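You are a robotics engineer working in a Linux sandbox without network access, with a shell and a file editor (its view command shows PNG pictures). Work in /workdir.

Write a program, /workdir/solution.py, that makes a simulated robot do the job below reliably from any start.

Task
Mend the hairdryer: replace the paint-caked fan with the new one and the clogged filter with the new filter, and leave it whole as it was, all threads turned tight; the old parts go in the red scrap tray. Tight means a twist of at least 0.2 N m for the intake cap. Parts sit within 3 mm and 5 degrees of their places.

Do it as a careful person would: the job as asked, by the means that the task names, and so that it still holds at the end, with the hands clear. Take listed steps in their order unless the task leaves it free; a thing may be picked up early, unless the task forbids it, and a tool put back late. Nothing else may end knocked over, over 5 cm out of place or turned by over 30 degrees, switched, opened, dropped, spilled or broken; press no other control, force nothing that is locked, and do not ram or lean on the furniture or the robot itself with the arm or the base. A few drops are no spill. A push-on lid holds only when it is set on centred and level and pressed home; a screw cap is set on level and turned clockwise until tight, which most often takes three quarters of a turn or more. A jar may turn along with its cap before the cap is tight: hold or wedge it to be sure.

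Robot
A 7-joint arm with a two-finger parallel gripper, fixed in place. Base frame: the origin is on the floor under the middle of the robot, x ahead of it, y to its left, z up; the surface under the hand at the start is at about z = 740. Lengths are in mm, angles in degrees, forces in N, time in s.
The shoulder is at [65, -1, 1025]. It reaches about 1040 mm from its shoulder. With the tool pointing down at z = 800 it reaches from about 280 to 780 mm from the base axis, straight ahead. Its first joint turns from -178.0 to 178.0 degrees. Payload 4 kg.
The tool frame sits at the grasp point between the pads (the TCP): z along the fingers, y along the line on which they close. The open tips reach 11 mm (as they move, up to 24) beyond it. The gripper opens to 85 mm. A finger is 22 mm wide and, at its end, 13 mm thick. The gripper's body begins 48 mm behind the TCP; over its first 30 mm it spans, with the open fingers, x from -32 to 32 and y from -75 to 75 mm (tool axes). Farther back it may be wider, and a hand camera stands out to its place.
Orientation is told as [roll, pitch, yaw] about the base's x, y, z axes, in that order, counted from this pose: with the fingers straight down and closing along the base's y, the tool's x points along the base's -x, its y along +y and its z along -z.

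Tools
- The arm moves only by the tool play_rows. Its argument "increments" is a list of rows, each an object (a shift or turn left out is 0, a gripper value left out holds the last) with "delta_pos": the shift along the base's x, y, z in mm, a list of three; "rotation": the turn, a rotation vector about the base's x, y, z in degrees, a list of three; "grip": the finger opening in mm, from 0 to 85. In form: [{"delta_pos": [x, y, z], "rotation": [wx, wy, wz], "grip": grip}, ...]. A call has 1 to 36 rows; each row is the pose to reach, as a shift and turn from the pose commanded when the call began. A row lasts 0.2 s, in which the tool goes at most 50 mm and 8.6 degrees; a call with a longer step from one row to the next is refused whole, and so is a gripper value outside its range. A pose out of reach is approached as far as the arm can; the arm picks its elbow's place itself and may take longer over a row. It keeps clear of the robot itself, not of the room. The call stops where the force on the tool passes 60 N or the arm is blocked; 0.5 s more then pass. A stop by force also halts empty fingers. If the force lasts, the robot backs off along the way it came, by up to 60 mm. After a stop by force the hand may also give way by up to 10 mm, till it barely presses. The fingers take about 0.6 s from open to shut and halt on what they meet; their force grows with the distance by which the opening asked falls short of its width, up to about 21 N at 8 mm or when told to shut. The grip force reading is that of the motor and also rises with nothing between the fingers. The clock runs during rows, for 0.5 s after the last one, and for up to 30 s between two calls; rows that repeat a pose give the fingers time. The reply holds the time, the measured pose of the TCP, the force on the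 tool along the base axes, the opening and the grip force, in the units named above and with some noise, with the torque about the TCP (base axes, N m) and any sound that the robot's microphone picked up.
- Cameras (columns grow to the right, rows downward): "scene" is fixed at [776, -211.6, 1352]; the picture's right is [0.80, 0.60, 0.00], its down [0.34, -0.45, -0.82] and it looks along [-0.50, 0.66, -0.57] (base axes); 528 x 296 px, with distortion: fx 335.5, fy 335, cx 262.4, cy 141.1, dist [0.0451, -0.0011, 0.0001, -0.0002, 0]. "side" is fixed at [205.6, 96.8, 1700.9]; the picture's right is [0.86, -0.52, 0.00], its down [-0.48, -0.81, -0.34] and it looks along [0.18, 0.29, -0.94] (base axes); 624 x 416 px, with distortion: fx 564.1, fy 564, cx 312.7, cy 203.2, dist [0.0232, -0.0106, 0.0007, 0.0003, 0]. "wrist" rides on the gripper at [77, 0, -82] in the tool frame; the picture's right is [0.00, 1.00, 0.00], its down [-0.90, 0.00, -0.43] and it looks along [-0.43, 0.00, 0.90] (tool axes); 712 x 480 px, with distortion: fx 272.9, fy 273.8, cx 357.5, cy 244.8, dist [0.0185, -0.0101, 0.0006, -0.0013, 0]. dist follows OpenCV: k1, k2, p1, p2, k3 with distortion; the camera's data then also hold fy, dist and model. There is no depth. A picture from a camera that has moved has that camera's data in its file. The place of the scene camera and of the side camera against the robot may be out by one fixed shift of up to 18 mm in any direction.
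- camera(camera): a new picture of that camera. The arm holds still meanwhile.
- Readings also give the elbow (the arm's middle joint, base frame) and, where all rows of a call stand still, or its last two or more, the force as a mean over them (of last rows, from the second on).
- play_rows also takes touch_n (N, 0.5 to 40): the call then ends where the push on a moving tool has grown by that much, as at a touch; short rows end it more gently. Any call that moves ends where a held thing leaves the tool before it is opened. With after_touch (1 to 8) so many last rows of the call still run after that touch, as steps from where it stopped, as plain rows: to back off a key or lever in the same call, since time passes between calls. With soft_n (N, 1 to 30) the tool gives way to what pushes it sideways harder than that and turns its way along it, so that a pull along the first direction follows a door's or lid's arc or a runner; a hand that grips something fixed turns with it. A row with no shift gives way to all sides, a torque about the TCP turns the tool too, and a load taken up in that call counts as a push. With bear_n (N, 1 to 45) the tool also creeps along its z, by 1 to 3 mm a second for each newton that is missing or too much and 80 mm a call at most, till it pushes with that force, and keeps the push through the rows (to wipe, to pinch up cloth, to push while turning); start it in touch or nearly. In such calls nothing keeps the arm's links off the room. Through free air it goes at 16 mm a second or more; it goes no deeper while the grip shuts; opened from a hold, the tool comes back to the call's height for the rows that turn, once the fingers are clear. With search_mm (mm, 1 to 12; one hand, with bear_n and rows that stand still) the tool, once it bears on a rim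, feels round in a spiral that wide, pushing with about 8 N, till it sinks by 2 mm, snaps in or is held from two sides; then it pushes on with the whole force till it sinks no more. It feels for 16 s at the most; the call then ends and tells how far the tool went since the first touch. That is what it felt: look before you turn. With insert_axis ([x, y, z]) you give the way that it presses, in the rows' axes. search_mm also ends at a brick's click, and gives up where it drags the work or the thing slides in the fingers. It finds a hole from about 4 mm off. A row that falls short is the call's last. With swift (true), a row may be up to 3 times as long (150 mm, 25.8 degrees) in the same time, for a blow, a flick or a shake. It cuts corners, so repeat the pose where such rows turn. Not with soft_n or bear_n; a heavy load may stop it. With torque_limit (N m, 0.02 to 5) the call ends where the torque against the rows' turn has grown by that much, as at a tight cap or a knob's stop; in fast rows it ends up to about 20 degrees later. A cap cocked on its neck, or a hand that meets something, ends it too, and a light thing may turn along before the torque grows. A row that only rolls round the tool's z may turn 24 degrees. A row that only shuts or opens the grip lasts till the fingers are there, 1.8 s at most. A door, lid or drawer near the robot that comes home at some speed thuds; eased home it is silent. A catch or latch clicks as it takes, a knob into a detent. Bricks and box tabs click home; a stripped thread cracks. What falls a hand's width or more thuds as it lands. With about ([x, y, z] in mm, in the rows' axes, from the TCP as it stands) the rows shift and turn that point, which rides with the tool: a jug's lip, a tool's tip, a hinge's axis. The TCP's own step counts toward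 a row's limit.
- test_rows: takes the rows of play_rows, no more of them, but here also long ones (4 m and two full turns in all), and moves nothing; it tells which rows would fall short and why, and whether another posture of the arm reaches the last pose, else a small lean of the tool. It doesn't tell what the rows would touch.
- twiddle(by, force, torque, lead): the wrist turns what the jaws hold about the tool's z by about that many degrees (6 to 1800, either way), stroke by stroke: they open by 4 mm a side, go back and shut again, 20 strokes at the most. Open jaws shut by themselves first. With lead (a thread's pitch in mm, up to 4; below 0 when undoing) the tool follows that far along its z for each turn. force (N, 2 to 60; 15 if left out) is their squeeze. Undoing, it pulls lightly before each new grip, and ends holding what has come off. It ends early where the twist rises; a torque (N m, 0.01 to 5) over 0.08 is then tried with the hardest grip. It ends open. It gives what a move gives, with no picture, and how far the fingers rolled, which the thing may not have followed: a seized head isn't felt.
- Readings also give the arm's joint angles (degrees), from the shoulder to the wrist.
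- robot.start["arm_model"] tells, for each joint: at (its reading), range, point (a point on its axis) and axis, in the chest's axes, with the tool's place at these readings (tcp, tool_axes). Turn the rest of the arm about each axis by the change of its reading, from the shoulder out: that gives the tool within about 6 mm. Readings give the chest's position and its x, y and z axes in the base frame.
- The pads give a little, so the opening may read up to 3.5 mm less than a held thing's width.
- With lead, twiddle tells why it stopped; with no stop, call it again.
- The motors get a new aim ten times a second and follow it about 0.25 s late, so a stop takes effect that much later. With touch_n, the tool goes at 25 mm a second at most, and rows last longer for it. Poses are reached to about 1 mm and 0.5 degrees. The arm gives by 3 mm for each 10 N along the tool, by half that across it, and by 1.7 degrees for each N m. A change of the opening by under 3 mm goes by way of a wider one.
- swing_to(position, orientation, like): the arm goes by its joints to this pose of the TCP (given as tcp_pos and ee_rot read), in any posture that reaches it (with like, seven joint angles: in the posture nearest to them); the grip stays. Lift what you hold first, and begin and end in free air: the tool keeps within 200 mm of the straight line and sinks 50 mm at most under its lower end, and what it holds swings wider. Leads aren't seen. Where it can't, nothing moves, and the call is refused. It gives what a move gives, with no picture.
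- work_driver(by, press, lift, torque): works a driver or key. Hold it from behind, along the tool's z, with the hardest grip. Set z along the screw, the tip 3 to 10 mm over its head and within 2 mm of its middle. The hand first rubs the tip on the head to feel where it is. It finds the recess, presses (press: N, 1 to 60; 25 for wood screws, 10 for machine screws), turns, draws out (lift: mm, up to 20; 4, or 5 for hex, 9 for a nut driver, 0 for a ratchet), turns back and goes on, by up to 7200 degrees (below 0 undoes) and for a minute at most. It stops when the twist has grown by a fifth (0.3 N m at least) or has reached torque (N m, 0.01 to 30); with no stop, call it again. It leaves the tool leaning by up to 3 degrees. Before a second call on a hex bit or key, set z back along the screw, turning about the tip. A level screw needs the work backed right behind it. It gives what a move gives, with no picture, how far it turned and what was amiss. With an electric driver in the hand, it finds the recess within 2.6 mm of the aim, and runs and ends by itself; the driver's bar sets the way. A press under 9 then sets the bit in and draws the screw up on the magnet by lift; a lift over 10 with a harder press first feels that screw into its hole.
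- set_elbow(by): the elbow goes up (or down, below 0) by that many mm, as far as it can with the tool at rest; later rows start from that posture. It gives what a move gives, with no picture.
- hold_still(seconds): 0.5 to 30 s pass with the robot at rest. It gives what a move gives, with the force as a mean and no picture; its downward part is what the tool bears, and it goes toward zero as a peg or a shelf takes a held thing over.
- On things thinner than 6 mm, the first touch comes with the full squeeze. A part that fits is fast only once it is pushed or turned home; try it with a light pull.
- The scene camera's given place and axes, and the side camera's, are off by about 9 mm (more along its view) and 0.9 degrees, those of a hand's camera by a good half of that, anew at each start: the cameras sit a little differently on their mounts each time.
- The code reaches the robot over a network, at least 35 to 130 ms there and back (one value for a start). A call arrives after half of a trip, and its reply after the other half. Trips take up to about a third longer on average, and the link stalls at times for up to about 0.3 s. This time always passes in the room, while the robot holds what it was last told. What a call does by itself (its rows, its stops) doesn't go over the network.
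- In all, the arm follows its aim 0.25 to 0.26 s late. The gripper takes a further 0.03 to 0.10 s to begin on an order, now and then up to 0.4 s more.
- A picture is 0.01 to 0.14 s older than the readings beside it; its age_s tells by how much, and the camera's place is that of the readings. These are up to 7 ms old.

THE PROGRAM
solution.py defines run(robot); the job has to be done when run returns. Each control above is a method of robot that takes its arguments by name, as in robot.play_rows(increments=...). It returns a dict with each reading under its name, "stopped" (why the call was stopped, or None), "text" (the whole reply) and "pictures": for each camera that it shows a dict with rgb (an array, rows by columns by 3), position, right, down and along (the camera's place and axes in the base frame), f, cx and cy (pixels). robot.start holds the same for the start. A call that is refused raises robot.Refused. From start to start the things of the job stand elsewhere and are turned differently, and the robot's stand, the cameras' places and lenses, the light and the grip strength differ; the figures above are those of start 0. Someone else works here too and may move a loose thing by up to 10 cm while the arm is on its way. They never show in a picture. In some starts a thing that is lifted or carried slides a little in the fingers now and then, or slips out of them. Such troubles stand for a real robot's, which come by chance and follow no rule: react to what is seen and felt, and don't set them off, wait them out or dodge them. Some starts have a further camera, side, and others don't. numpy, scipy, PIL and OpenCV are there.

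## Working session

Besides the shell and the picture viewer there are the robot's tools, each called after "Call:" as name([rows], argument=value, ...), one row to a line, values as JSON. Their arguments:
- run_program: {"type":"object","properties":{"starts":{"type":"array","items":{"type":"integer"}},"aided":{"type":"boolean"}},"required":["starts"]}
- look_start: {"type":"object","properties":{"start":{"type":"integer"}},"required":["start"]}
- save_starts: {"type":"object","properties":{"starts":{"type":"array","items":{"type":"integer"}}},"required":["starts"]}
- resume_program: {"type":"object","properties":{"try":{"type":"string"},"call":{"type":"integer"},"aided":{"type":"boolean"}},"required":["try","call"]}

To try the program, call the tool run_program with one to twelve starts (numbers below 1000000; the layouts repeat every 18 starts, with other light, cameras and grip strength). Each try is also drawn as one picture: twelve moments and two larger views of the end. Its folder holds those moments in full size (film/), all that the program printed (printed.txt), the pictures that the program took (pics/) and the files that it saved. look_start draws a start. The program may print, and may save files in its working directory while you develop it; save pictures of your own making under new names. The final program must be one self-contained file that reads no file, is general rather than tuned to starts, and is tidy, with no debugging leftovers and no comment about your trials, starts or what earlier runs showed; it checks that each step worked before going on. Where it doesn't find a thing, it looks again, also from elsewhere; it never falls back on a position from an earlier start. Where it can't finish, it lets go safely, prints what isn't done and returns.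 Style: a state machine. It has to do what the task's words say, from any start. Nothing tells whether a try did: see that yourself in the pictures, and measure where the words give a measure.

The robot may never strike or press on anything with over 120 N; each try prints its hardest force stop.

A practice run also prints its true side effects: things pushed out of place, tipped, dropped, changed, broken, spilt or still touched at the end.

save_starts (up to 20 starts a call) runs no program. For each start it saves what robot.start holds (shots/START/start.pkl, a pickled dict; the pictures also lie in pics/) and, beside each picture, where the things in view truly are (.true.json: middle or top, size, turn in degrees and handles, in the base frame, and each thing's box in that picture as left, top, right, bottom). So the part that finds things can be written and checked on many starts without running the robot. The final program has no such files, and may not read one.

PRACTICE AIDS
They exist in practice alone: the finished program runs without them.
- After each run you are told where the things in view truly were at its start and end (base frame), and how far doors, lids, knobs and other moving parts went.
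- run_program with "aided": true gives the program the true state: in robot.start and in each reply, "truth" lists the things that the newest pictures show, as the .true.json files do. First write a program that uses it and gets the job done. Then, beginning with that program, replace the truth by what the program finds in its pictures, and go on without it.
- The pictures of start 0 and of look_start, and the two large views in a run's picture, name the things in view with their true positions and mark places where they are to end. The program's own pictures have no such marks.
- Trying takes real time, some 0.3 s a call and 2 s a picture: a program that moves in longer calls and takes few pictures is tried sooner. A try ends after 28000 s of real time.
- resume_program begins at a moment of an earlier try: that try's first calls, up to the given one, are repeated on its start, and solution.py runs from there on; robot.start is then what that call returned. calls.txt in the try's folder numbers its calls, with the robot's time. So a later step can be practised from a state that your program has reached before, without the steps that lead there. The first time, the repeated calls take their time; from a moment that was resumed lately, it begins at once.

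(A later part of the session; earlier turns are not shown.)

```bash
cd /workdir; cat src/h_bench.py
```

```text
# ---------------------------------------------------------------- the hand's camera

class HandCamera:
    def __init__(self, robot, arm):
        self.robot, self.arm = robot, arm
        first = View(robot.start["pictures"]["wrist"])
        self.mount, self.gains = arm.tool.inverse() @ first.given, first.gains
        self.correction = ORIGIN

    def look(self):
        view = View(self.robot.camera(camera="wrist")["pictures"]["wrist"], self.gains)
        view.reading, view.opening = self.arm.tool.shifted(-self.arm.bias), self.arm.opening
        return self.place(view)

    def place(self, view):
        view.frame, view.tool = view.given @ self.correction, view.given @ self.mount.inverse()
        view.blind = []
        view.blind = view.behind(view.tool.points(solid) for solid in hand_solids(view.opening)).blind
        return view

    def calibrate(self, views):
        """Finds how the camera really sits, and ties the arm's readings to it. Returns spots in the room."""
        self.correction, points = calibrate(views)
        system = np.vstack([np.hstack([view.reading.axes, np.eye(3, 2)]) for view in views])
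        found = np.linalg.lstsq(system, np.concatenate([v.given.pos - v.reading.pos for v in views]), rcond=None)[0]
        axes = Rotation.from_matrix([view.reading.axes.T @ view.given.axes for view in views]).mean().as_matrix()
        self.mount = Frame(found[:3], axes)
        self.arm.shift_frame(np.append(found[3:], 0))
        for view in views:
            self.place(view)
        return points


# ---------------------------------------------------------------- what is known of the bench

class Bench:
    def __init__(self, views, points, holder):
        self.dryer = find_dryer(views, holder)
        self.floor = self.dryer.pos[2] - DRYER_HEIGHT
        self.wall = find_wall(points, self.dryer)
        self.shaft_spin = 0.0
        self.dryer_views = []
        self.cap = Part("intake cap", CAP, CAP_SHAPE, DARK, grille_shows)
        self.new_filter = Part("new filter", FILTER, FILTER_SHAPE, PALE, mesh_shows)
        self.old_filter = Part("clogged filter", FILTER, CLOGGED_SHAPE, COOL, scrap=True)
        self.new_fan = Part("new fan", FAN, fan_shape(YELLOW), YELLOW)
        self.old_fan = Part("paint-caked fan", FAN, fan_shape(DARK), DARK, scrap=True)
        self.parts = [self.cap, self.new_filter, self.old_filter, self.new_fan, self.old_fan]   # outermost first
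        for part in (self.cap, self.old_filter, self.old_fan):
            part.pose = self.seat(part)

        past = [self.past_dryer(view) for view in views]
        self.tray = find_slab(past, TRAY_SHAPE, is_red, self.dryer.pos, self.floor)
        self.board = find_slab(past, BOARD_SHAPE, is_wood, self.dryer.pos, self.floor)
        if self.tray is None or self.board is None:
            raise Trouble("the scrap tray or the repair board was not found")
        for part in (self.new_fan, self.new_filter):
            if not self.find_standing(part, views[-3:]):
                self.find_standing(part, views[:-3])

    # -- where things are

    def seat(self, part):
        return self.dryer.along(part.kind.seat).spun(self.shaft_spin)

    def height_over_seat(self, part, pose):
        return self.seat(part).local(pose.pos)[2]

    def on_dryer(self, part):
        if part.pose is None:
            return False
        x, y, z = self.dryer.local(part.pose.pos)
        return np.hypot(x, y) < 25 and z > -20

    def outermost(self):
        return next(filter(self.on_dryer, self.parts), None)

    def seated(self, part):
        if part.pose is None:
            return False
        x, y, z = self.seat(part).local(part.pose.pos)
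        return np.hypot(x, y) < 2.5 and abs(z) < part.kind.slack and angle_between(part.pose.z, self.dryer.z) < 4

    def in_tray(self, part):
        if part.pose is None:
            return False
        x, y, z = np.abs(self.tray.local(part.pose.pos))
        return x < 42 and y < 67 and z < 34

    def done(self, part):
        return self.in_tray(part) if part.scrap else part.fitted

    def taken(self, place, but):
        """Tells whether another part is known to be at this place."""
        return any(part is not but and part.pose is not None and norm(part.pose.pos - place) < part.kind.radius
                   for part in self.parts)

    def obstacles(self, but):
        points = [self.dryer.points(BODY_BULK), self.tray.points(TRAY_BULK)]
        points += [part.bulk for part in self.parts if part is not but and part.pose is not None]
        points += [] if self.wall is None else [self.wall]
        return cKDTree(np.vstack(points))

    def free_spots(self, part):
        """Places on the board where the part can stand, each with a cost."""
        room = BOARD_HALF - part.kind.radius
        local = block((-room[0], room[0]), (-room[1], room[1]), (0, 0), 16.0)
        places, margins = self.board.points(local), np.min(room - np.abs(local[:, :2]), axis=1)
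        gaps = self.obstacles(part).query(places + UP * part.kind.foot)[0] - part.kind.radius
        costs = (0.6 * np.maximum(50 - gaps, 0) + 0.5 * np.maximum(18 - margins, 0)
                 + 0.03 * np.linalg.norm(places[:, :2], axis=1) + 0.02 * np.linalg.norm(places - self.dryer.pos, axis=1))
        return [(places[i], costs[i]) for i in np.argsort(costs) if gaps[i] > 8][:16]

    def tray_spots(self, part):
        """Places in the tray where the part can stand, each with a cost. The ends come first, to leave room for another."""
        places = self.tray.points(box(range(-20, 21, 10), range(-50, 51, 10), [4]))
        gaps = self.obstacles(part).query(places + UP * (part.kind.foot - 6))[0] - part.kind.radius
        costs = 0.5 * np.maximum(14 - gaps, 0) + 0.7 * np.maximum(30 - np.abs(self.tray.local(places)[:, 1]), 0)
        return [(places[i], costs[i]) for i in np.argsort(costs) if gaps[i] > 3][:20]

    # -- keeping that up to date from pictures; each method tells whether it saw its thing

    def past_dryer(self, view):
        """The view without what the dryer, its holder and the panel behind them cover."""
        solids = [self.dryer.points(box(*sides)) for sides in BODY_BOXES] + [self.dryer.points(drum(30, -105, 25))]
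        if self.wall is not None:
            solids.append(self.wall[self.wall[:, 2] > TABLE + 45])
        return view.behind(solids)

    def believe(self, part, fit, least=SURE):
        sure = fit is not None and fit.score >= least and not self.taken(fit.frame.pos, part)
        if sure:
            part.pose = fit.frame
        return sure

    def follow(self, part, views, leeway=(4, 4, 3, 8, 8)):
        """Fits a loose part near where it was."""
        views = [self.past_dryer(view) for view in views]
        return self.believe(part, fit_shape(part.shape, views, [part.pose], [*leeway, part.kind.spin_leeway], tries=6, reach=5))

    def likely_places(self, part, views, colours):
        """Places on the bench where the views show a patch of the part's size in one of these colours."""
        middle, places = np.array([*self.dryer.pos[:2], self.floor + part.kind.foot]), []
        for colour in dict.fromkeys(colours):
            found = spots([self.past_dryer(view) for view in views], colour, middle, 560, part.kind.radius, 8)
            places += [spot for spot in found if not self.taken(spot, part) and all(norm(spot - other) > 12 for other in places)]
        return [place - UP * part.kind.foot for place in places]

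    def find_standing(self, part, views):
        """Looks all over the bench for a loose part that stands upright."""
        past = [self.past_dryer(view) for view in views]
        leeway = [6, 6, 1.5, 10, 10, part.kind.spin_leeway]
        fits = [fit_shape(part.shape, past, part.stances(place)[:1], leeway, tries=6, reach=6)
                for place in self.likely_places(part, views, [part.colour])]
        return self.believe(part, max(fits, key=lambda fit: fit.score, default=None), SURE_AT_FIRST_SIGHT)

    def best_stance(self, part, views, place, tilts, tries):
        views = [self.past_dryer(view) for view in views]
        fits = [fit_shape(part.shape, views, [stance], [5, 5, 5, 12, 12, part.kind.spin_leeway], tries, reach=7)
                for stance in part.stances(place, tilts)]
        return max(fits, key=lambda fit: fit.evidence)

    def suspects(self, part, view):
        """Places where the view may show the part, however it lies; the likeliest come first."""
        places = self.likely_places(part, [view], [part.colour, DARK, COOL])
        scores = np.array([self.best_stance(part, [view], place, [part.kind.lying], 2).score for place in places])
        return [places[i] for i in np.argsort(-scores) if scores[i] > SURE]

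    def find_near(self, part, views, place):
        """Fits a loose part, however it lies or leans, in close views of a place."""
        near = [spot for spot in self.likely_places(part, views, [part.colour, DARK, COOL]) if norm(spot - place) < 45]
        fit = max((self.best_stance(part, views, spot, (45, 90, 130), 3) for spot in near[:2] or [place]), key=lambda fit: fit.evidence)
        if fit.evidence < 40 or not self.believe(part, fit):
            return False
        part.pose = part.right_way_up(views)
        return True

    def fit_on_seat(self, part, views):
        return fit_shape(part.shape, views, [self.seat(part)], [1.5, 1.5, 3, 1.5, 1.5, part.kind.spin_leeway], tries=8, reach=3)

    def find_on_dryer(self, part, views):
        """Fits a part on the dryer: on its seat, caught above it, or askew. No filter is there while a fan shows."""
        if any(other is not part and self.on_dryer(other) for other in self.parts[:self.parts.index(part)]):
            return False
        if part.kind is FILTER and any(self.fit_on_seat(fan, views).score >= SURE_AT_FIRST_SIGHT
                                       for fan in (self.new_fan, self.old_fan) if self.on_dryer(fan)):
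            return False
        best = self.fit_on_seat(part, views)
        if best.score < CLEAR:
            higher = [self.seat(part).along(height) for height in np.arange(5, part.kind.entry + 2, 6)]
            fit = fit_shape(part.shape, views, higher, [5, 5, 3, 18, 18, part.kind.spin_leeway], tries=10, reach=5)
            best = fit if fit.score > best.score + 0.08 else best
        if best.score >= SURE_AT_FIRST_SIGHT:
            part.pose = best.frame
        return best.score >= SURE_AT_FIRST_SIGHT

    def follow_tray(self, view):
        views = [self.past_dryer(view)]
        fit = fit_shape(TRAY_SHAPE, views, [self.tray], [5, 5, 0.3, 0.1, 0.1, 3], reach=6)
        found = fit.frame if fit.score > 0.4 and fit.count > 60 else find_slab(views, TRAY_SHAPE, is_red, self.dryer.pos, self.floor)
        self.tray = found or self.tray
        return found is not None

    def dryer_shape(self):
        """The dryer as it is now, with its outermost part."""
        part = self.outermost()
        if part is None:
            return BODY_SHAPE
        if part in (self.cap, self.new_filter) and self.seated(part):
            return raised(part.shape, part.kind.seat) + BODY_SHAPE
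        pose = self.dryer.inverse() @ part.pose
        return [Layer([pose.points(solid * 1.1) for solid in part.solids], shows=False)] + BODY_SHAPE

    def follow_dryer(self, view):
        """Measures the dryer anew, in this view and the last ones since it was touched."""
        shape, close = self.dryer_shape(), [2, 2, 0.3, 0.3, 0.3, 1.5]
        fit = fit_shape(shape, [view], [self.dryer], close, tries=3, reach=3)
        for spread, tries in ((0, 12), (108, 1)):
            if fit.score < 0.5:
                steps = np.arange(-spread, spread + 1, 12)
                guesses = [self.dryer.shifted(shift) for shift in box(steps, steps, [0])]
                fit = fit_shape(shape, [view], guesses, [8, 8, 1, 1, 1, 10], tries, reach=8)
        if fit.score < 0.5 or fit.count < 80:
            return False
        if norm(fit.frame.pos - self.dryer.pos) > 2:
            self.dryer_views = []
        self.dryer_views = self.dryer_views[-2:] + [view]
        found = fit_shape(shape, self.dryer_views, [fit.frame], close, reach=1.5).frame
        for part in list(filter(self.on_dryer, self.parts)):
            part.pose = found @ self.dryer.inverse() @ part.pose
        self.dryer = found
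        return True


# ---------------------------------------------------------------- choosing the hand's poses

@dataclass(frozen=True)
class Option:
    tool: Frame
    opening: float
    cost: float
    width: float = 0.0      # of what the fingers are to close on


def rated(arm, bench, part, options):
    """Those options that the arm can reach with room round the hand, on the way down too, and their whole costs."""
    obstacles, now = bench.obstacles(part), arm.wrist_turn(arm.aim)
    for option in options:
        tool = option.tool
        spare, wrist = arm.spare_reach(tool.shifted(UP * 45)), arm.wrist_turn(tool)
        if (angle_between(tool.z, -UP) > MOST_LEAN + 3 or spare < 6 or abs(wrist) > arm.WRIST_TURN
                or arm.wrist_bend(tool) > arm.WRIST_BEND or arm.too_near(tool.pos)):
            continue
        balls = hand_balls(option.opening)
        centres = tool.points(balls[:, :3])
        way_down = centres + UP * np.arange(0, 121, 30)[:, None, None]
        gap = np.min(obstacles.query(way_down, distance_upper_bound=70)[0] - balls[:, 3])
        over_floor = np.min(centres[:, 2] - balls[:, 3]) - bench.floor
        if gap > 0 and over_floor > -7:
            yield option, (option.cost + 0.08 * max(20 - gap, 0) ** 2 + max(5 - over_floor, 0) + 0.5 * max(20 - spare, 0)
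                           + 0.02 * abs(wrist - now) + 0.1 * max(abs(wrist) - 130, 0))


def close_looks(arm, place, side):
    """Poses whose camera looks down at the place slantwise, from about this side."""
    for height, aside in itertools.product((120, 170, 230), (0, 25, -25)):
        axes = turn(UP * (side + aside)) @ TOOL_DOWN
        tool = Frame(place + UP * height + axes[:, 0] * (0.6 * (height - CAMERA_PLACE[2]) - CAMERA_PLACE[0]), axes)
        yield Option(arm.within_reach(tool.shifted(UP * 45), place).shifted(-UP * 45), 85, 0.1 * (height + abs(aside)))


def grasps(part, leans):
    """Ways to close the fingers across a standing part, with the tool leaning about the line on which they close."""
    kind = part.kind
    for spin, lean, (margin, cost) in itertools.product(range(0, 360, 15), leans, ((22, 0), (12, 5))):
        depth = kind.depth + 11 * np.sin(np.radians(abs(lean)))
        tool = Frame(part.pose.along(kind.hold).pos, part.pose.spun(spin).axes @ turn(Y * lean) @ TOOL_DOWN).along(-depth)
        looks_along_axis = angle_between(tool.points(CAMERA_PLACE) - part.pose.pos, part.pose.z) < 24
        yield Option(tool, kind.width + margin, cost + 0.5 * abs(lean) + 8 * looks_along_axis, kind.width)


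def righting_grasps(part):
    """Ways to close the fingers across a fallen part, with the tool leaning as far as it can towards the part's top."""
    kind = part.kind
    ways = range(0, 360, 15) if angle_between(part.pose.z, -UP) < 15 else [heading(part.pose.z)]
    for way, lean, flip, (margin, cost) in itertools.product(ways, np.linspace(MOST_LEAN, -MOST_LEAN / 2, 10), (0, 180),
                                                             ((22, 0), (12, 5))):
        axes = turn(UP * way) @ turn(Y * lean) @ turn(UP * flip) @ TOOL_DOWN
        tool = Frame(part.pose.along(kind.waist).pos, axes).along(9 - finger_reach(kind.girth))
        yield Option(tool, kind.girth + margin, cost + MOST_LEAN - lean + 0.05 * flip, kind.girth)


def clearing_grasps(part):
    """Ways to take a fallen part from any side, where it lies too near something to be righted."""
    corners = part.pose.points(np.vstack(part.solids)) - part.pose.pos
    for way, lean, (margin, cost) in itertools.product(range(0, 360, 10), (0, 15, -15, 30, -30), ((18, 0), (8, 8))):
        axes = turn(UP * (heading(part.pose.z) + way)) @ turn(Y * lean) @ TOOL_DOWN
        across = corners @ axes[:, 1]
        width = np.ptp(across)
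        tool = Frame(part.pose.pos + axes[:, 1] * (across.min() + width / 2), axes).along(9 - finger_reach(width))
        if width + margin <= 85:
            yield Option(tool, width + margin, cost + 0.3 * abs(lean) + 0.5 * abs(wrap(way, 90)), width)


def placings(part, held, opening, places):
    """Ways to set the held part down at one of the places: upright, or as nearly so as the tool can
    bring it by leaning about the line on which the fingers close."""
    slant = np.degrees(np.arctan2(held.z[0], -held.z[2]))
    for lean, spin in itertools.product({np.clip(slant, -most, most) for most in (MOST_LEAN, 35, 15)}, range(0, 360, 20)):
        tool = Frame(np.zeros(3), turn(UP * spin) @ turn(Y * lean) @ TOOL_DOWN)
        pose = tool @ held
        foot, tilt = [*pose.pos[:2], part.lowest(pose)], angle_between(pose.z, UP)
        for place, cost in places:
            yield Option(tool.shifted(place - foot), opening, cost + 2 * tilt + 0.1 * abs(lean))
```

```bash
cd /workdir; cat src/i_job.py
```

```text
# ---------------------------------------------------------------- the state machine

State = enum.Enum("State", "FIND_BENCH SURVEY NEXT_STEP SEARCH LOCATE GRASP UNSCREW LIFT CARRY ALIGN LOWER TIGHTEN "
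                           "SET_DOWN VERIFY FINAL_CHECK RECOVER GIVE_UP REPORT DONE")
Place = enum.Enum("Place", "BOARD TRAY DRYER")

# Hand poses round the holder: to the right, away from the robot, height over the table, wrist turn, lean to the right.
SURVEY_POSES = [(35, -50, 320, 140, 0), (35, -50, 260, 100, 25), (35, -50, 260, 20, -25),
                (-145, -40, 260, 0, 25), (-145, -40, 260, 80, -25), (-145, -40, 260, 140, 0)]
SEARCH_POSES = [(-130, -30, 300, 90, 0), (-130, -30, 300, -70, 0), (150, -30, 300, -70, 0), (150, -30, 300, 90, 0),
                (0, -110, 300, 0, 0), (0, 40, 300, 150, 0), (-320, -30, 340, 90, 0), (330, -30, 340, -70, 0)]

MOST_TROUBLES, MOST_STATES = 7, 120     # for each part


class Repair:
    """Each state is a method that does one step, checks it, and returns the next state."""

    def __init__(self, robot):
        self.robot = robot
        self.arm = Arm(robot)
        self.camera = HandCamera(robot, self.arm)
        self.errors = (Trouble, robot.Refused, ValueError, cv2.error)
        self.holder = self.bench = None
        self.part = self.place = None       # the step at hand: which part is to go where
        self.held = None                    # the part's frame in the tool's, while the fingers have it
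        self.was_fallen = False             # whether it had fallen over when they took it
        self.width = 0.0                    # the fingers' opening on it
        self.aside = self.twists = None     # against its measured seat, for the next tries at fitting it
        self.hover = None                   # the tool's pose with the part just over that seat
        self.view_from_above = None
        self.troubles, self.states = collections.Counter(), collections.Counter()
        self.given_up = []

    def run(self):
        state = State.FIND_BENCH
        while state is not State.DONE:
            self.states[self.part] += 1
            spent = self.troubles[self.part] > MOST_TROUBLES or self.states[self.part] > MOST_STATES
            if spent and self.part not in self.given_up:
                state = State.GIVE_UP
            try:
                state = getattr(self, state.name.lower())()
            except self.errors as trouble:
                print(f"Trouble in {state.name}: {trouble}")
                self.troubles[self.part] += 1
                state = State.RECOVER

    # -- moving and looking

    def above(self, tool):
        """The pose at a height where the hand, and a part even if it has slid down in it, pass over the dryer."""
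        cap = self.bench.dryer.pos[2] if self.bench else TABLE + 190
        height = cap + (68 if self.held is None else 98) + 0.6 * max(angle_between(tool.z, -UP) - 20, 0)
        return self.arm.within_reach(Frame(np.array([*tool.pos[:2], max(height, tool.pos[2])]), tool.axes))

    def rise(self):
        top = self.above(self.arm.aim)
        if top.pos[2] - self.arm.aim.pos[2] > 10:
            self.arm.move(top, step=25)

    def travel(self, tool, grip=None):
        self.rise()
        goal = self.above(tool)
        if norm(goal.pos - self.arm.aim.pos) > 4 or norm(turn_vector(goal.axes @ self.arm.aim.axes.T)) > 4 or grip:
            self.arm.move(goal, grip=grip)

    def choose(self, options):
        """The best of the options, or None. The more troubles there were with this part, the more the choice varies."""
        troubles = self.troubles[self.part]
        chance = np.random.default_rng(troubles)
        found = list(rated(self.arm, self.bench, self.part, options))
        return min(found, key=lambda pair: pair[1] + 4 * troubles * chance.random())[0] if found else None

    def look_from(self, right, away, height, wrist, lean):
        """A picture from a pose round the holder; after troubles, from a little aside."""
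        troubles, bearing = self.troubles[self.part], self.arm.bearing(self.holder)
        pos = self.holder + (right + 10 * troubles * (-1) ** troubles) * level(bearing - 90) + away * level(bearing)
        pos[2] = TABLE + height
        up = turn(level(bearing) * lean) @ UP
        with contextlib.suppress(OutOfReach):
            self.travel(Frame(pos, Frame.standing(pos, up, self.arm.bearing(pos) - 180 + wrist).axes @ TOOL_DOWN), 85)
        return self.camera.look()

    def look_closely(self, place):
        """Pictures of a place from up to three sides."""
        views = []
        for side in (0, 120, 240):
            option = self.choose(close_looks(self.arm, place, self.arm.bearing(place) + 60 + side))
            if option is not None:
                with contextlib.suppress(OutOfReach):
                    self.travel(option.tool, option.opening)
                    self.arm.move(option.tool)
                views.append(self.camera.look())
        return views

    def wide_views(self):
        """Sets of pictures of the room: those at the start, then new ones with the arm swung to either side."""
        if not self.troubles[None]:
            yield [View(picture) for picture in self.robot.start["pictures"].values()]
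        first = self.arm.bearing(self.arm.aim.pos)
        for swing in (0, 45, 90, 45, 0, -45, -90, -135):
            bearing = np.clip(first + swing, -150, 150)
            pos = np.array([*(self.arm.shoulder + 450 * level(bearing))[:2], TABLE + 370])
            self.travel(Frame(pos, turn(UP * (bearing - 60)) @ TOOL_DOWN))
            yield [self.camera.look(), View(self.robot.camera(camera="scene")["pictures"]["scene"])]

    # -- the part at hand

    def plan_grasp(self):
        part, bench = self.part, self.bench
        if fallen(part.pose):
            option = self.choose(righting_grasps(part)) or self.choose(clearing_grasps(part))
        else:
            option = self.choose(grasps(part, (0,) if bench.seated(part) else (0, 8, -8, 15, -15, 22, -22, 30, -30)))
        if option is None:
            part.pose = None
            raise Trouble(f"the hand finds no way to the {part.name}")
        return option

    def plan_seating(self):
        """The part's turn on its seat that suits the hand best, or None if it isn't held well enough to be fitted."""
        part, seat = self.part, self.bench.seat(self.part)
        slid = self.held.along(part.kind.hold).pos - UP * part.kind.depth
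        if angle_between(self.held.z, -UP) > 33 or norm(slid) > 13:
            return None
        option = self.choose(Option(seat.spun(spin) @ self.held.inverse(), self.width + RELEASE, 0)
                             for spin in range(0, 360, part.kind.spin_step))
        return option and heading((seat.inverse() @ option.tool @ self.held).axes[:, 0])

    def plan_placing(self):
        spots_for = self.bench.tray_spots if self.place is Place.TRAY else self.bench.free_spots
        option = self.choose(placings(self.part, self.held, self.width + RELEASE, spots_for(self.part)))
        if option is None:
            raise Trouble(f"there is no room to set the {self.part.name} down")
        return option

    def look_with_part(self):
        """Measures the part in the fingers, where it may have slid and turned.
        Returns the view of what lies past it, and whether the measure is good."""
        part, view = self.part, self.camera.look()
        if self.arm.opening < 4:
            raise Trouble(f"the {part.name} has left the fingers")
        far = [Frame(self.held.pos + [x, 0, z], turn(Y * swing) @ self.held.axes)
               for x, z, swing in box((-12, 0, 12), (0, 12, 24), range(-60, 61, 20))]
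        fits = []
        for guesses, leeway, tries in (([self.held], [2, 1, 3, 0.7, 1], 6), ([self.held], [5, 1.5, 9, 3, 12], 20),
                                       (far, [6, 1.5, 6, 3, 10], 2)):
            if all(fit.score < CLEAR for fit in fits):
                fits.append(fit_shape(part.shape, [view], [view.tool @ guess for guess in guesses],
                                      [*leeway, min(part.kind.spin_leeway, 4)], tries, axes=view.tool.axes))
        best = fits[np.argmax([fit.score - 0.03 * stage for stage, fit in enumerate(fits)])]
        if best.score >= SURE:
            self.held = view.tool.inverse() @ best.frame
        return view.behind((view.tool @ self.held).points(solid * 1.1) for solid in part.solids), best.score >= SURE

    def held_height(self):
        return self.bench.height_over_seat(self.part, self.arm.tool @ self.held)

    def open_fingers(self):
        if self.held is not None:
            self.part.pose, self.held = self.arm.tool @ self.held, None
        self.arm.grip(min(max(self.width + RELEASE, self.arm.opening), 85))

    def let_go(self):
        self.open_fingers()
        way = self.bench.dryer.z if self.bench.on_dryer(self.part) else UP
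        self.arm.move(self.arm.aim.shifted(way * 45), step=12)

    # -- states

    def find_bench(self):
        self.arm.untwist()
        for views in self.wide_views():
            self.holder = find_holder(views)
            if self.holder is not None:
                return State.SURVEY
        raise Trouble("the dryer in its holder was not found")

    def survey(self):
        views = [self.look_from(*pose) for pose in SURVEY_POSES]
        self.bench = Bench(views, self.camera.calibrate(views), self.holder)
        return State.NEXT_STEP

    def next_step(self):
        """Finds the first part that isn't where it is to end, or one that has to come off the dryer before."""
        bench = self.bench
        order = [part for part in (bench.old_filter, bench.old_fan, bench.new_fan, bench.new_filter, bench.cap)
                 if part not in self.given_up]
        self.part = next((part for part in order if part.pose is None), None)
        if self.part is not None:
            return State.SEARCH
        self.part = next((part for part in order if not bench.done(part)), None)
        if self.part is None:
            return State.FINAL_CHECK
        self.place = Place.TRAY if self.part.scrap else Place.DRYER
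        outermost = bench.outermost()
        if (bench.on_dryer(self.part) or not self.part.scrap) and outermost in bench.parts[:bench.parts.index(self.part)]:
            self.part, self.place = outermost, Place.TRAY if outermost.scrap else Place.BOARD
        return State.LOCATE

    def search(self):
        """Looks over the bench from several places for a lost part, and closely at what might be it."""
        part, bench, examined = self.part, self.bench, []
        right = np.dot(self.arm.aim.pos - self.holder, level(self.arm.bearing(self.holder) - 90))
        for pose in sorted(SEARCH_POSES, key=lambda pose: abs(pose[0] - right)):
            view = self.look_from(*pose)
            if bench.find_on_dryer(part, [view]):
                return State.NEXT_STEP
            for place in [place for place in bench.suspects(part, view) if not self.arm.too_near(place)][:2]:
                if all(norm(place - other) > 20 for other in examined):
                    examined.append(place)
                    views = self.look_closely(place)
                    if bench.find_near(part, views if len(views) > 1 else views + [view], place):
                        return State.NEXT_STEP
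        raise Trouble(f"the {part.name} was not found")

    def locate(self):
        """Goes over the part and sees whether it is there."""
        part, bench = self.part, self.bench
        expected, option = part.pose, self.plan_grasp()
        self.travel(option.tool, option.opening)
        view = self.view_from_above = self.camera.look()
        if bench.on_dryer(part):
            bench.follow_dryer(view)
            found = bench.find_on_dryer(part, [view])
        else:
            found = bench.follow(part, [view]) or bench.find_standing(part, [view])
        if not found:
            part.pose = None
            raise Trouble(f"the {part.name} is not where it was")
        if bench.seated(part) and part.kind is FAN:
            bench.shaft_spin = wrap(heading((bench.dryer.inverse() @ part.pose).axes[:, 0]), part.kind.spin_step)
        if bench.seated(part) and self.place is Place.DRYER and part is not bench.cap:
            part.fitted = True
            return State.NEXT_STEP
        return State.GRASP if norm(part.pose.pos - expected.pos) < 12 else State.LOCATE

    def grasp(self):
        """Lowers the fingers round the part and closes them. A loose part is watched on the way, as it may be moved."""
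        part, bench, arm = self.part, self.bench, self.arm
        loose = not bench.on_dryer(part)
        if bench.seated(part):
            part.pose = Frame(bench.seat(part).pos, tip_over(part.pose.z, bench.dryer.z) @ part.pose.axes)
        if loose:
            option = self.plan_grasp()
            self.travel(option.tool, option.opening)
            arm.move(option.tool.shifted(UP * 48))
            before, view = part.pose, self.camera.look()
            if not bench.follow(part, [view]) or norm(part.pose.pos - before.pos) > 8:
                bench.find_standing(part, [view])
                return State.LOCATE
            bench.follow(part, [self.view_from_above, view])
        option, way = self.plan_grasp(), UP if loose else bench.dryer.z
        if norm(turn_vector(option.tool.axes @ arm.aim.axes.T)) > 30:
            self.travel(option.tool)
        arm.move(option.tool.shifted(way * 38), grip=option.opening)
        if arm.feel(-way * 38, push=5, step=5) and norm(arm.tool.pos - option.tool.pos) > 5:
            raise Trouble(f"the fingers met something on the way to the {part.name}")
        arm.line_up(option.tool, 0.8)
        if loose:
            before = part.pose
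            if not bench.follow(part, [self.camera.look()], (3, 3, 1.5, 1.5, 1.5)) or norm(part.pose.pos - before.pos) > 3:
                return State.LOCATE
        self.width, self.was_fallen, part.fitted = option.width, fallen(part.pose), False
        if abs(arm.grip(0) - self.width) > (0.45 * self.width if self.was_fallen else 4.5):
            raise Trouble(f"the fingers did not close on the {part.name}")
        held = arm.tool.inverse() @ part.pose
        self.held = Frame(held.pos * [1, 0, 1], held.axes)
        self.aside, self.twists = (0, 0), list(SEATING_TWISTS)
        if not loose:
            bench.dryer_views = []
        return State.UNSCREW if part is bench.cap and not loose else State.LIFT

    def unscrew(self):
        held, self.held = self.held, None
        for _ in range(3):
            stopped = self.arm.twiddle(by=-1000, lead=-THREAD_PITCH, force=20)
            if "come off" in stopped and abs(self.arm.opening - self.width) < 4.5:
                self.held = held
                return State.LIFT
        raise Trouble("the cap did not come off its thread")

    def lift(self):
        part, arm = self.part, self.arm
        if self.bench.on_dryer(part):
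            if arm.feel(self.bench.dryer.z * max(part.kind.entry + 5 - self.held_height(), 5), push=4, step=4):
                self.open_fingers()
                raise Trouble(f"the {part.name} does not lift off freely")
        else:
            arm.move(arm.aim.shifted(UP * 30), step=10)
        part.pose = None
        return State.CARRY if self.place is Place.DRYER else State.SET_DOWN

    def carry(self):
        """Brings the held part over the dryer. If it lies badly in the fingers, it is set down for a new grip."""
        spin = self.plan_seating()
        if spin is None:
            return State.SET_DOWN
        self.travel(self.bench.seat(self.part).spun(spin) @ self.held.inverse())
        return State.ALIGN

    def align(self):
        """Measures the held part and the dryer, and brings the one just over its seat on the other."""
        part, kind, bench, arm = self.part, self.part.kind, self.bench, self.arm
        twist = self.twists.pop(0) * (kind is FAN)
        for _ in range(2):
            view, measured = self.look_with_part()
            spin = self.plan_seating()
            if not measured or spin is None:
                raise Trouble(f"the {part.name} has shifted too far in the fingers")
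            if not bench.follow_dryer(view):
                raise Trouble("the dryer is not seen in its holder")
            seat = bench.seat(part).nudged([*self.aside, kind.entry + 4, 0, 0, spin + twist])
            self.hover = seat @ self.held.inverse()
            if norm(self.hover.pos - arm.tool.pos) > 3 or norm(turn_vector(self.hover.axes @ arm.tool.axes.T)) > 2:
                arm.move(self.hover, step=5, touch_n=6)
            arm.line_up(self.hover)
        return State.LOWER

    def lower(self):
        """Lowers the held part onto the dryer. Where it catches and a light push doesn't take it on,
        it is lifted for a try further to the side on which it caught."""
        part, kind, bench, arm = self.part, self.part.kind, self.bench, self.arm
        up, bench.dryer_views = bench.dryer.z, []
        arm.creep(self.hover, -up, max(self.held_height(), 0) + 5)
        self.look_with_part()
        height = self.held_height()
        if height < kind.slack + kind.thread:
            if part is bench.cap:
                return State.TIGHTEN
            self.let_go()
            return State.VERIFY
        caught = arm.tool @ self.held
        side = arm.rim_side(-up, caught.along(-kind.foot).pos)
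        if self.held_height() < height - 1.5:
            return State.LOWER
        seat = bench.seat(part)
        self.aside = (0.7 * seat.local(caught.pos) + side @ seat.axes / max(norm(side), 12))[:2]
        arm.move(arm.aim.shifted(up * max(kind.entry + 16 - self.held_height(), 8)), step=4)
        if not self.twists:
            raise Trouble(f"the {part.name} does not go onto its seat")
        return State.ALIGN

    def tighten(self):
        """Turns the cap tight, with the tool on the thread's axis."""
        arm, dryer = self.arm, self.bench.dryer
        cap = self.part.pose = arm.tool @ self.held
        self.held = None
        centred = Frame(dryer.along(dryer.local(cap.pos)[2] + CAP.hold).pos, tip_over(arm.tool.z, -dryer.z) @ arm.tool.axes)
        if norm((centred.pos - arm.tool.pos)[:2]) > 1.8 or angle_between(centred.z, arm.tool.z) > 2:
            self.open_fingers()
            arm.move(centred, step=3)
            arm.line_up(centred)
        for _ in range(3):
            if "torque asked" in arm.twiddle(by=900, lead=THREAD_PITCH, torque=CAP_TORQUE, force=20):
                self.let_go()
                return State.VERIFY
        raise Trouble("the cap did not get tight")

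    def set_down(self):
        """Sets the held part down: in the tray if it is to go there, or else on a free spot of the board."""
        part, bench, arm = self.part, self.bench, self.arm
        option = self.plan_placing()
        for _ in range(3):
            self.travel(option.tool)
            view, measured = self.look_with_part()
            if self.place is Place.TRAY and not bench.follow_tray(view):
                raise Trouble("the tray is not in sight")
            for other in bench.parts:
                if other.pose is not None and not bench.on_dryer(other) and norm((other.pose.pos - arm.aim.pos)[:2]) < 200:
                    if not bench.follow(other, [view]):
                        bench.find_standing(other, [view])
            option = self.plan_placing()
            if norm((option.tool.pos - arm.aim.pos)[:2]) < 60:
                break
        self.travel(option.tool)
        arm.move(option.tool.shifted(UP * 45), step=25)
        surface = part.lowest(option.tool @ self.held)
        if not (arm.feel(-UP * 35, push=3, step=5) or arm.feel(-UP * 25, push=2.5, step=2)):
            raise Trouble(f"the {part.name} met no surface")
        if arm.tool.pos[2] - option.tool.pos[2] > 9:
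            if self.look_with_part()[1] and part.lowest(arm.tool @ self.held) > surface + 9:
                raise Trouble(f"something is in the way of the {part.name}")
        self.let_go()
        return State.VERIFY

    def verify(self):
        """Sees where the part is that was let go."""
        part, bench = self.part, self.bench
        view = self.camera.look()
        if bench.on_dryer(part):
            part.pose = bench.seat(part)
            bench.follow_dryer(view)
            if not bench.find_on_dryer(part, [view]) or not bench.seated(part):
                raise Trouble(f"the {part.name} does not sit home")
            part.fitted = True
        elif self.was_fallen or not bench.follow(part, [view]) or fallen(part.pose):
            part.pose = None
        return State.NEXT_STEP

    def final_check(self):
        """Looks into the tray once more."""
        bench = self.bench
        option = self.choose(close_looks(self.arm, bench.tray.pos, heading(bench.tray.axes[:, 0])))
        self.travel(option.tool if option else Frame(bench.tray.pos, self.arm.aim.axes), 85)
        view = self.camera.look()
        bench.follow_tray(view)
        scrap = [part for part in bench.parts if part.scrap and part not in self.given_up]
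        for part in scrap:
            if not bench.follow(part, [view]):
                part.pose = None
        return State.REPORT if all(map(bench.in_tray, scrap)) else State.NEXT_STEP

    def recover(self):
        """Gets the hand clear and free. What was fitted last may have been knocked, so it is looked at again."""
        arm, bench = self.arm, self.bench
        arm.rest(1.0)
        arm.aim = arm.tool
        if bench is None:
            return State.FIND_BENCH
        if bench.outermost() not in (None, bench.cap):
            bench.outermost().fitted = False
        if self.held is not None:
            self.part.pose = None
            if arm.opening > 4:
                self.rise()
                return State.SET_DOWN
            self.held = None
        self.open_fingers()
        with contextlib.suppress(OutOfReach):
            self.rise()
        arm.untwist()
        return State.NEXT_STEP

    def give_up(self):
        """Lets go of the part at a surface. Goes on with the rest if it is only scrap that is out of the way."""
        part, bench, arm = self.part, self.bench, self.arm
        self.given_up.append(part)
        arm.aim = arm.tool
        if self.held is not None and arm.opening > 4:
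            with contextlib.suppress(*self.errors):
                for place, _ in bench.free_spots(part)[:1]:
                    self.travel(Frame(place, tip_over(arm.aim.z, -UP) @ arm.aim.axes))
            with contextlib.suppress(*self.errors):
                arm.feel(-UP * (arm.aim.pos[2] - TABLE), push=3, step=5)
        with contextlib.suppress(*self.errors):
            self.open_fingers()
            self.rise()
        return State.NEXT_STEP if part is not None and part.scrap and not bench.on_dryer(part) else State.REPORT

    def report(self):
        if self.bench is None:
            print("Not done: the dryer and the tray were not made out, and nothing was touched.")
        elif all(map(self.bench.done, self.bench.parts)):
            print("The dryer has its new fan and filter, its cap is tight, and the old parts lie in the tray.")
        else:
            print("Not done: " + "; ".join(f"the {part.name} is not " + ("in the tray" if part.scrap else "fitted")
                                           for part in self.bench.parts if not self.bench.done(part)))
        return State.DONE


def run(robot):
    Repair(robot).run()
```

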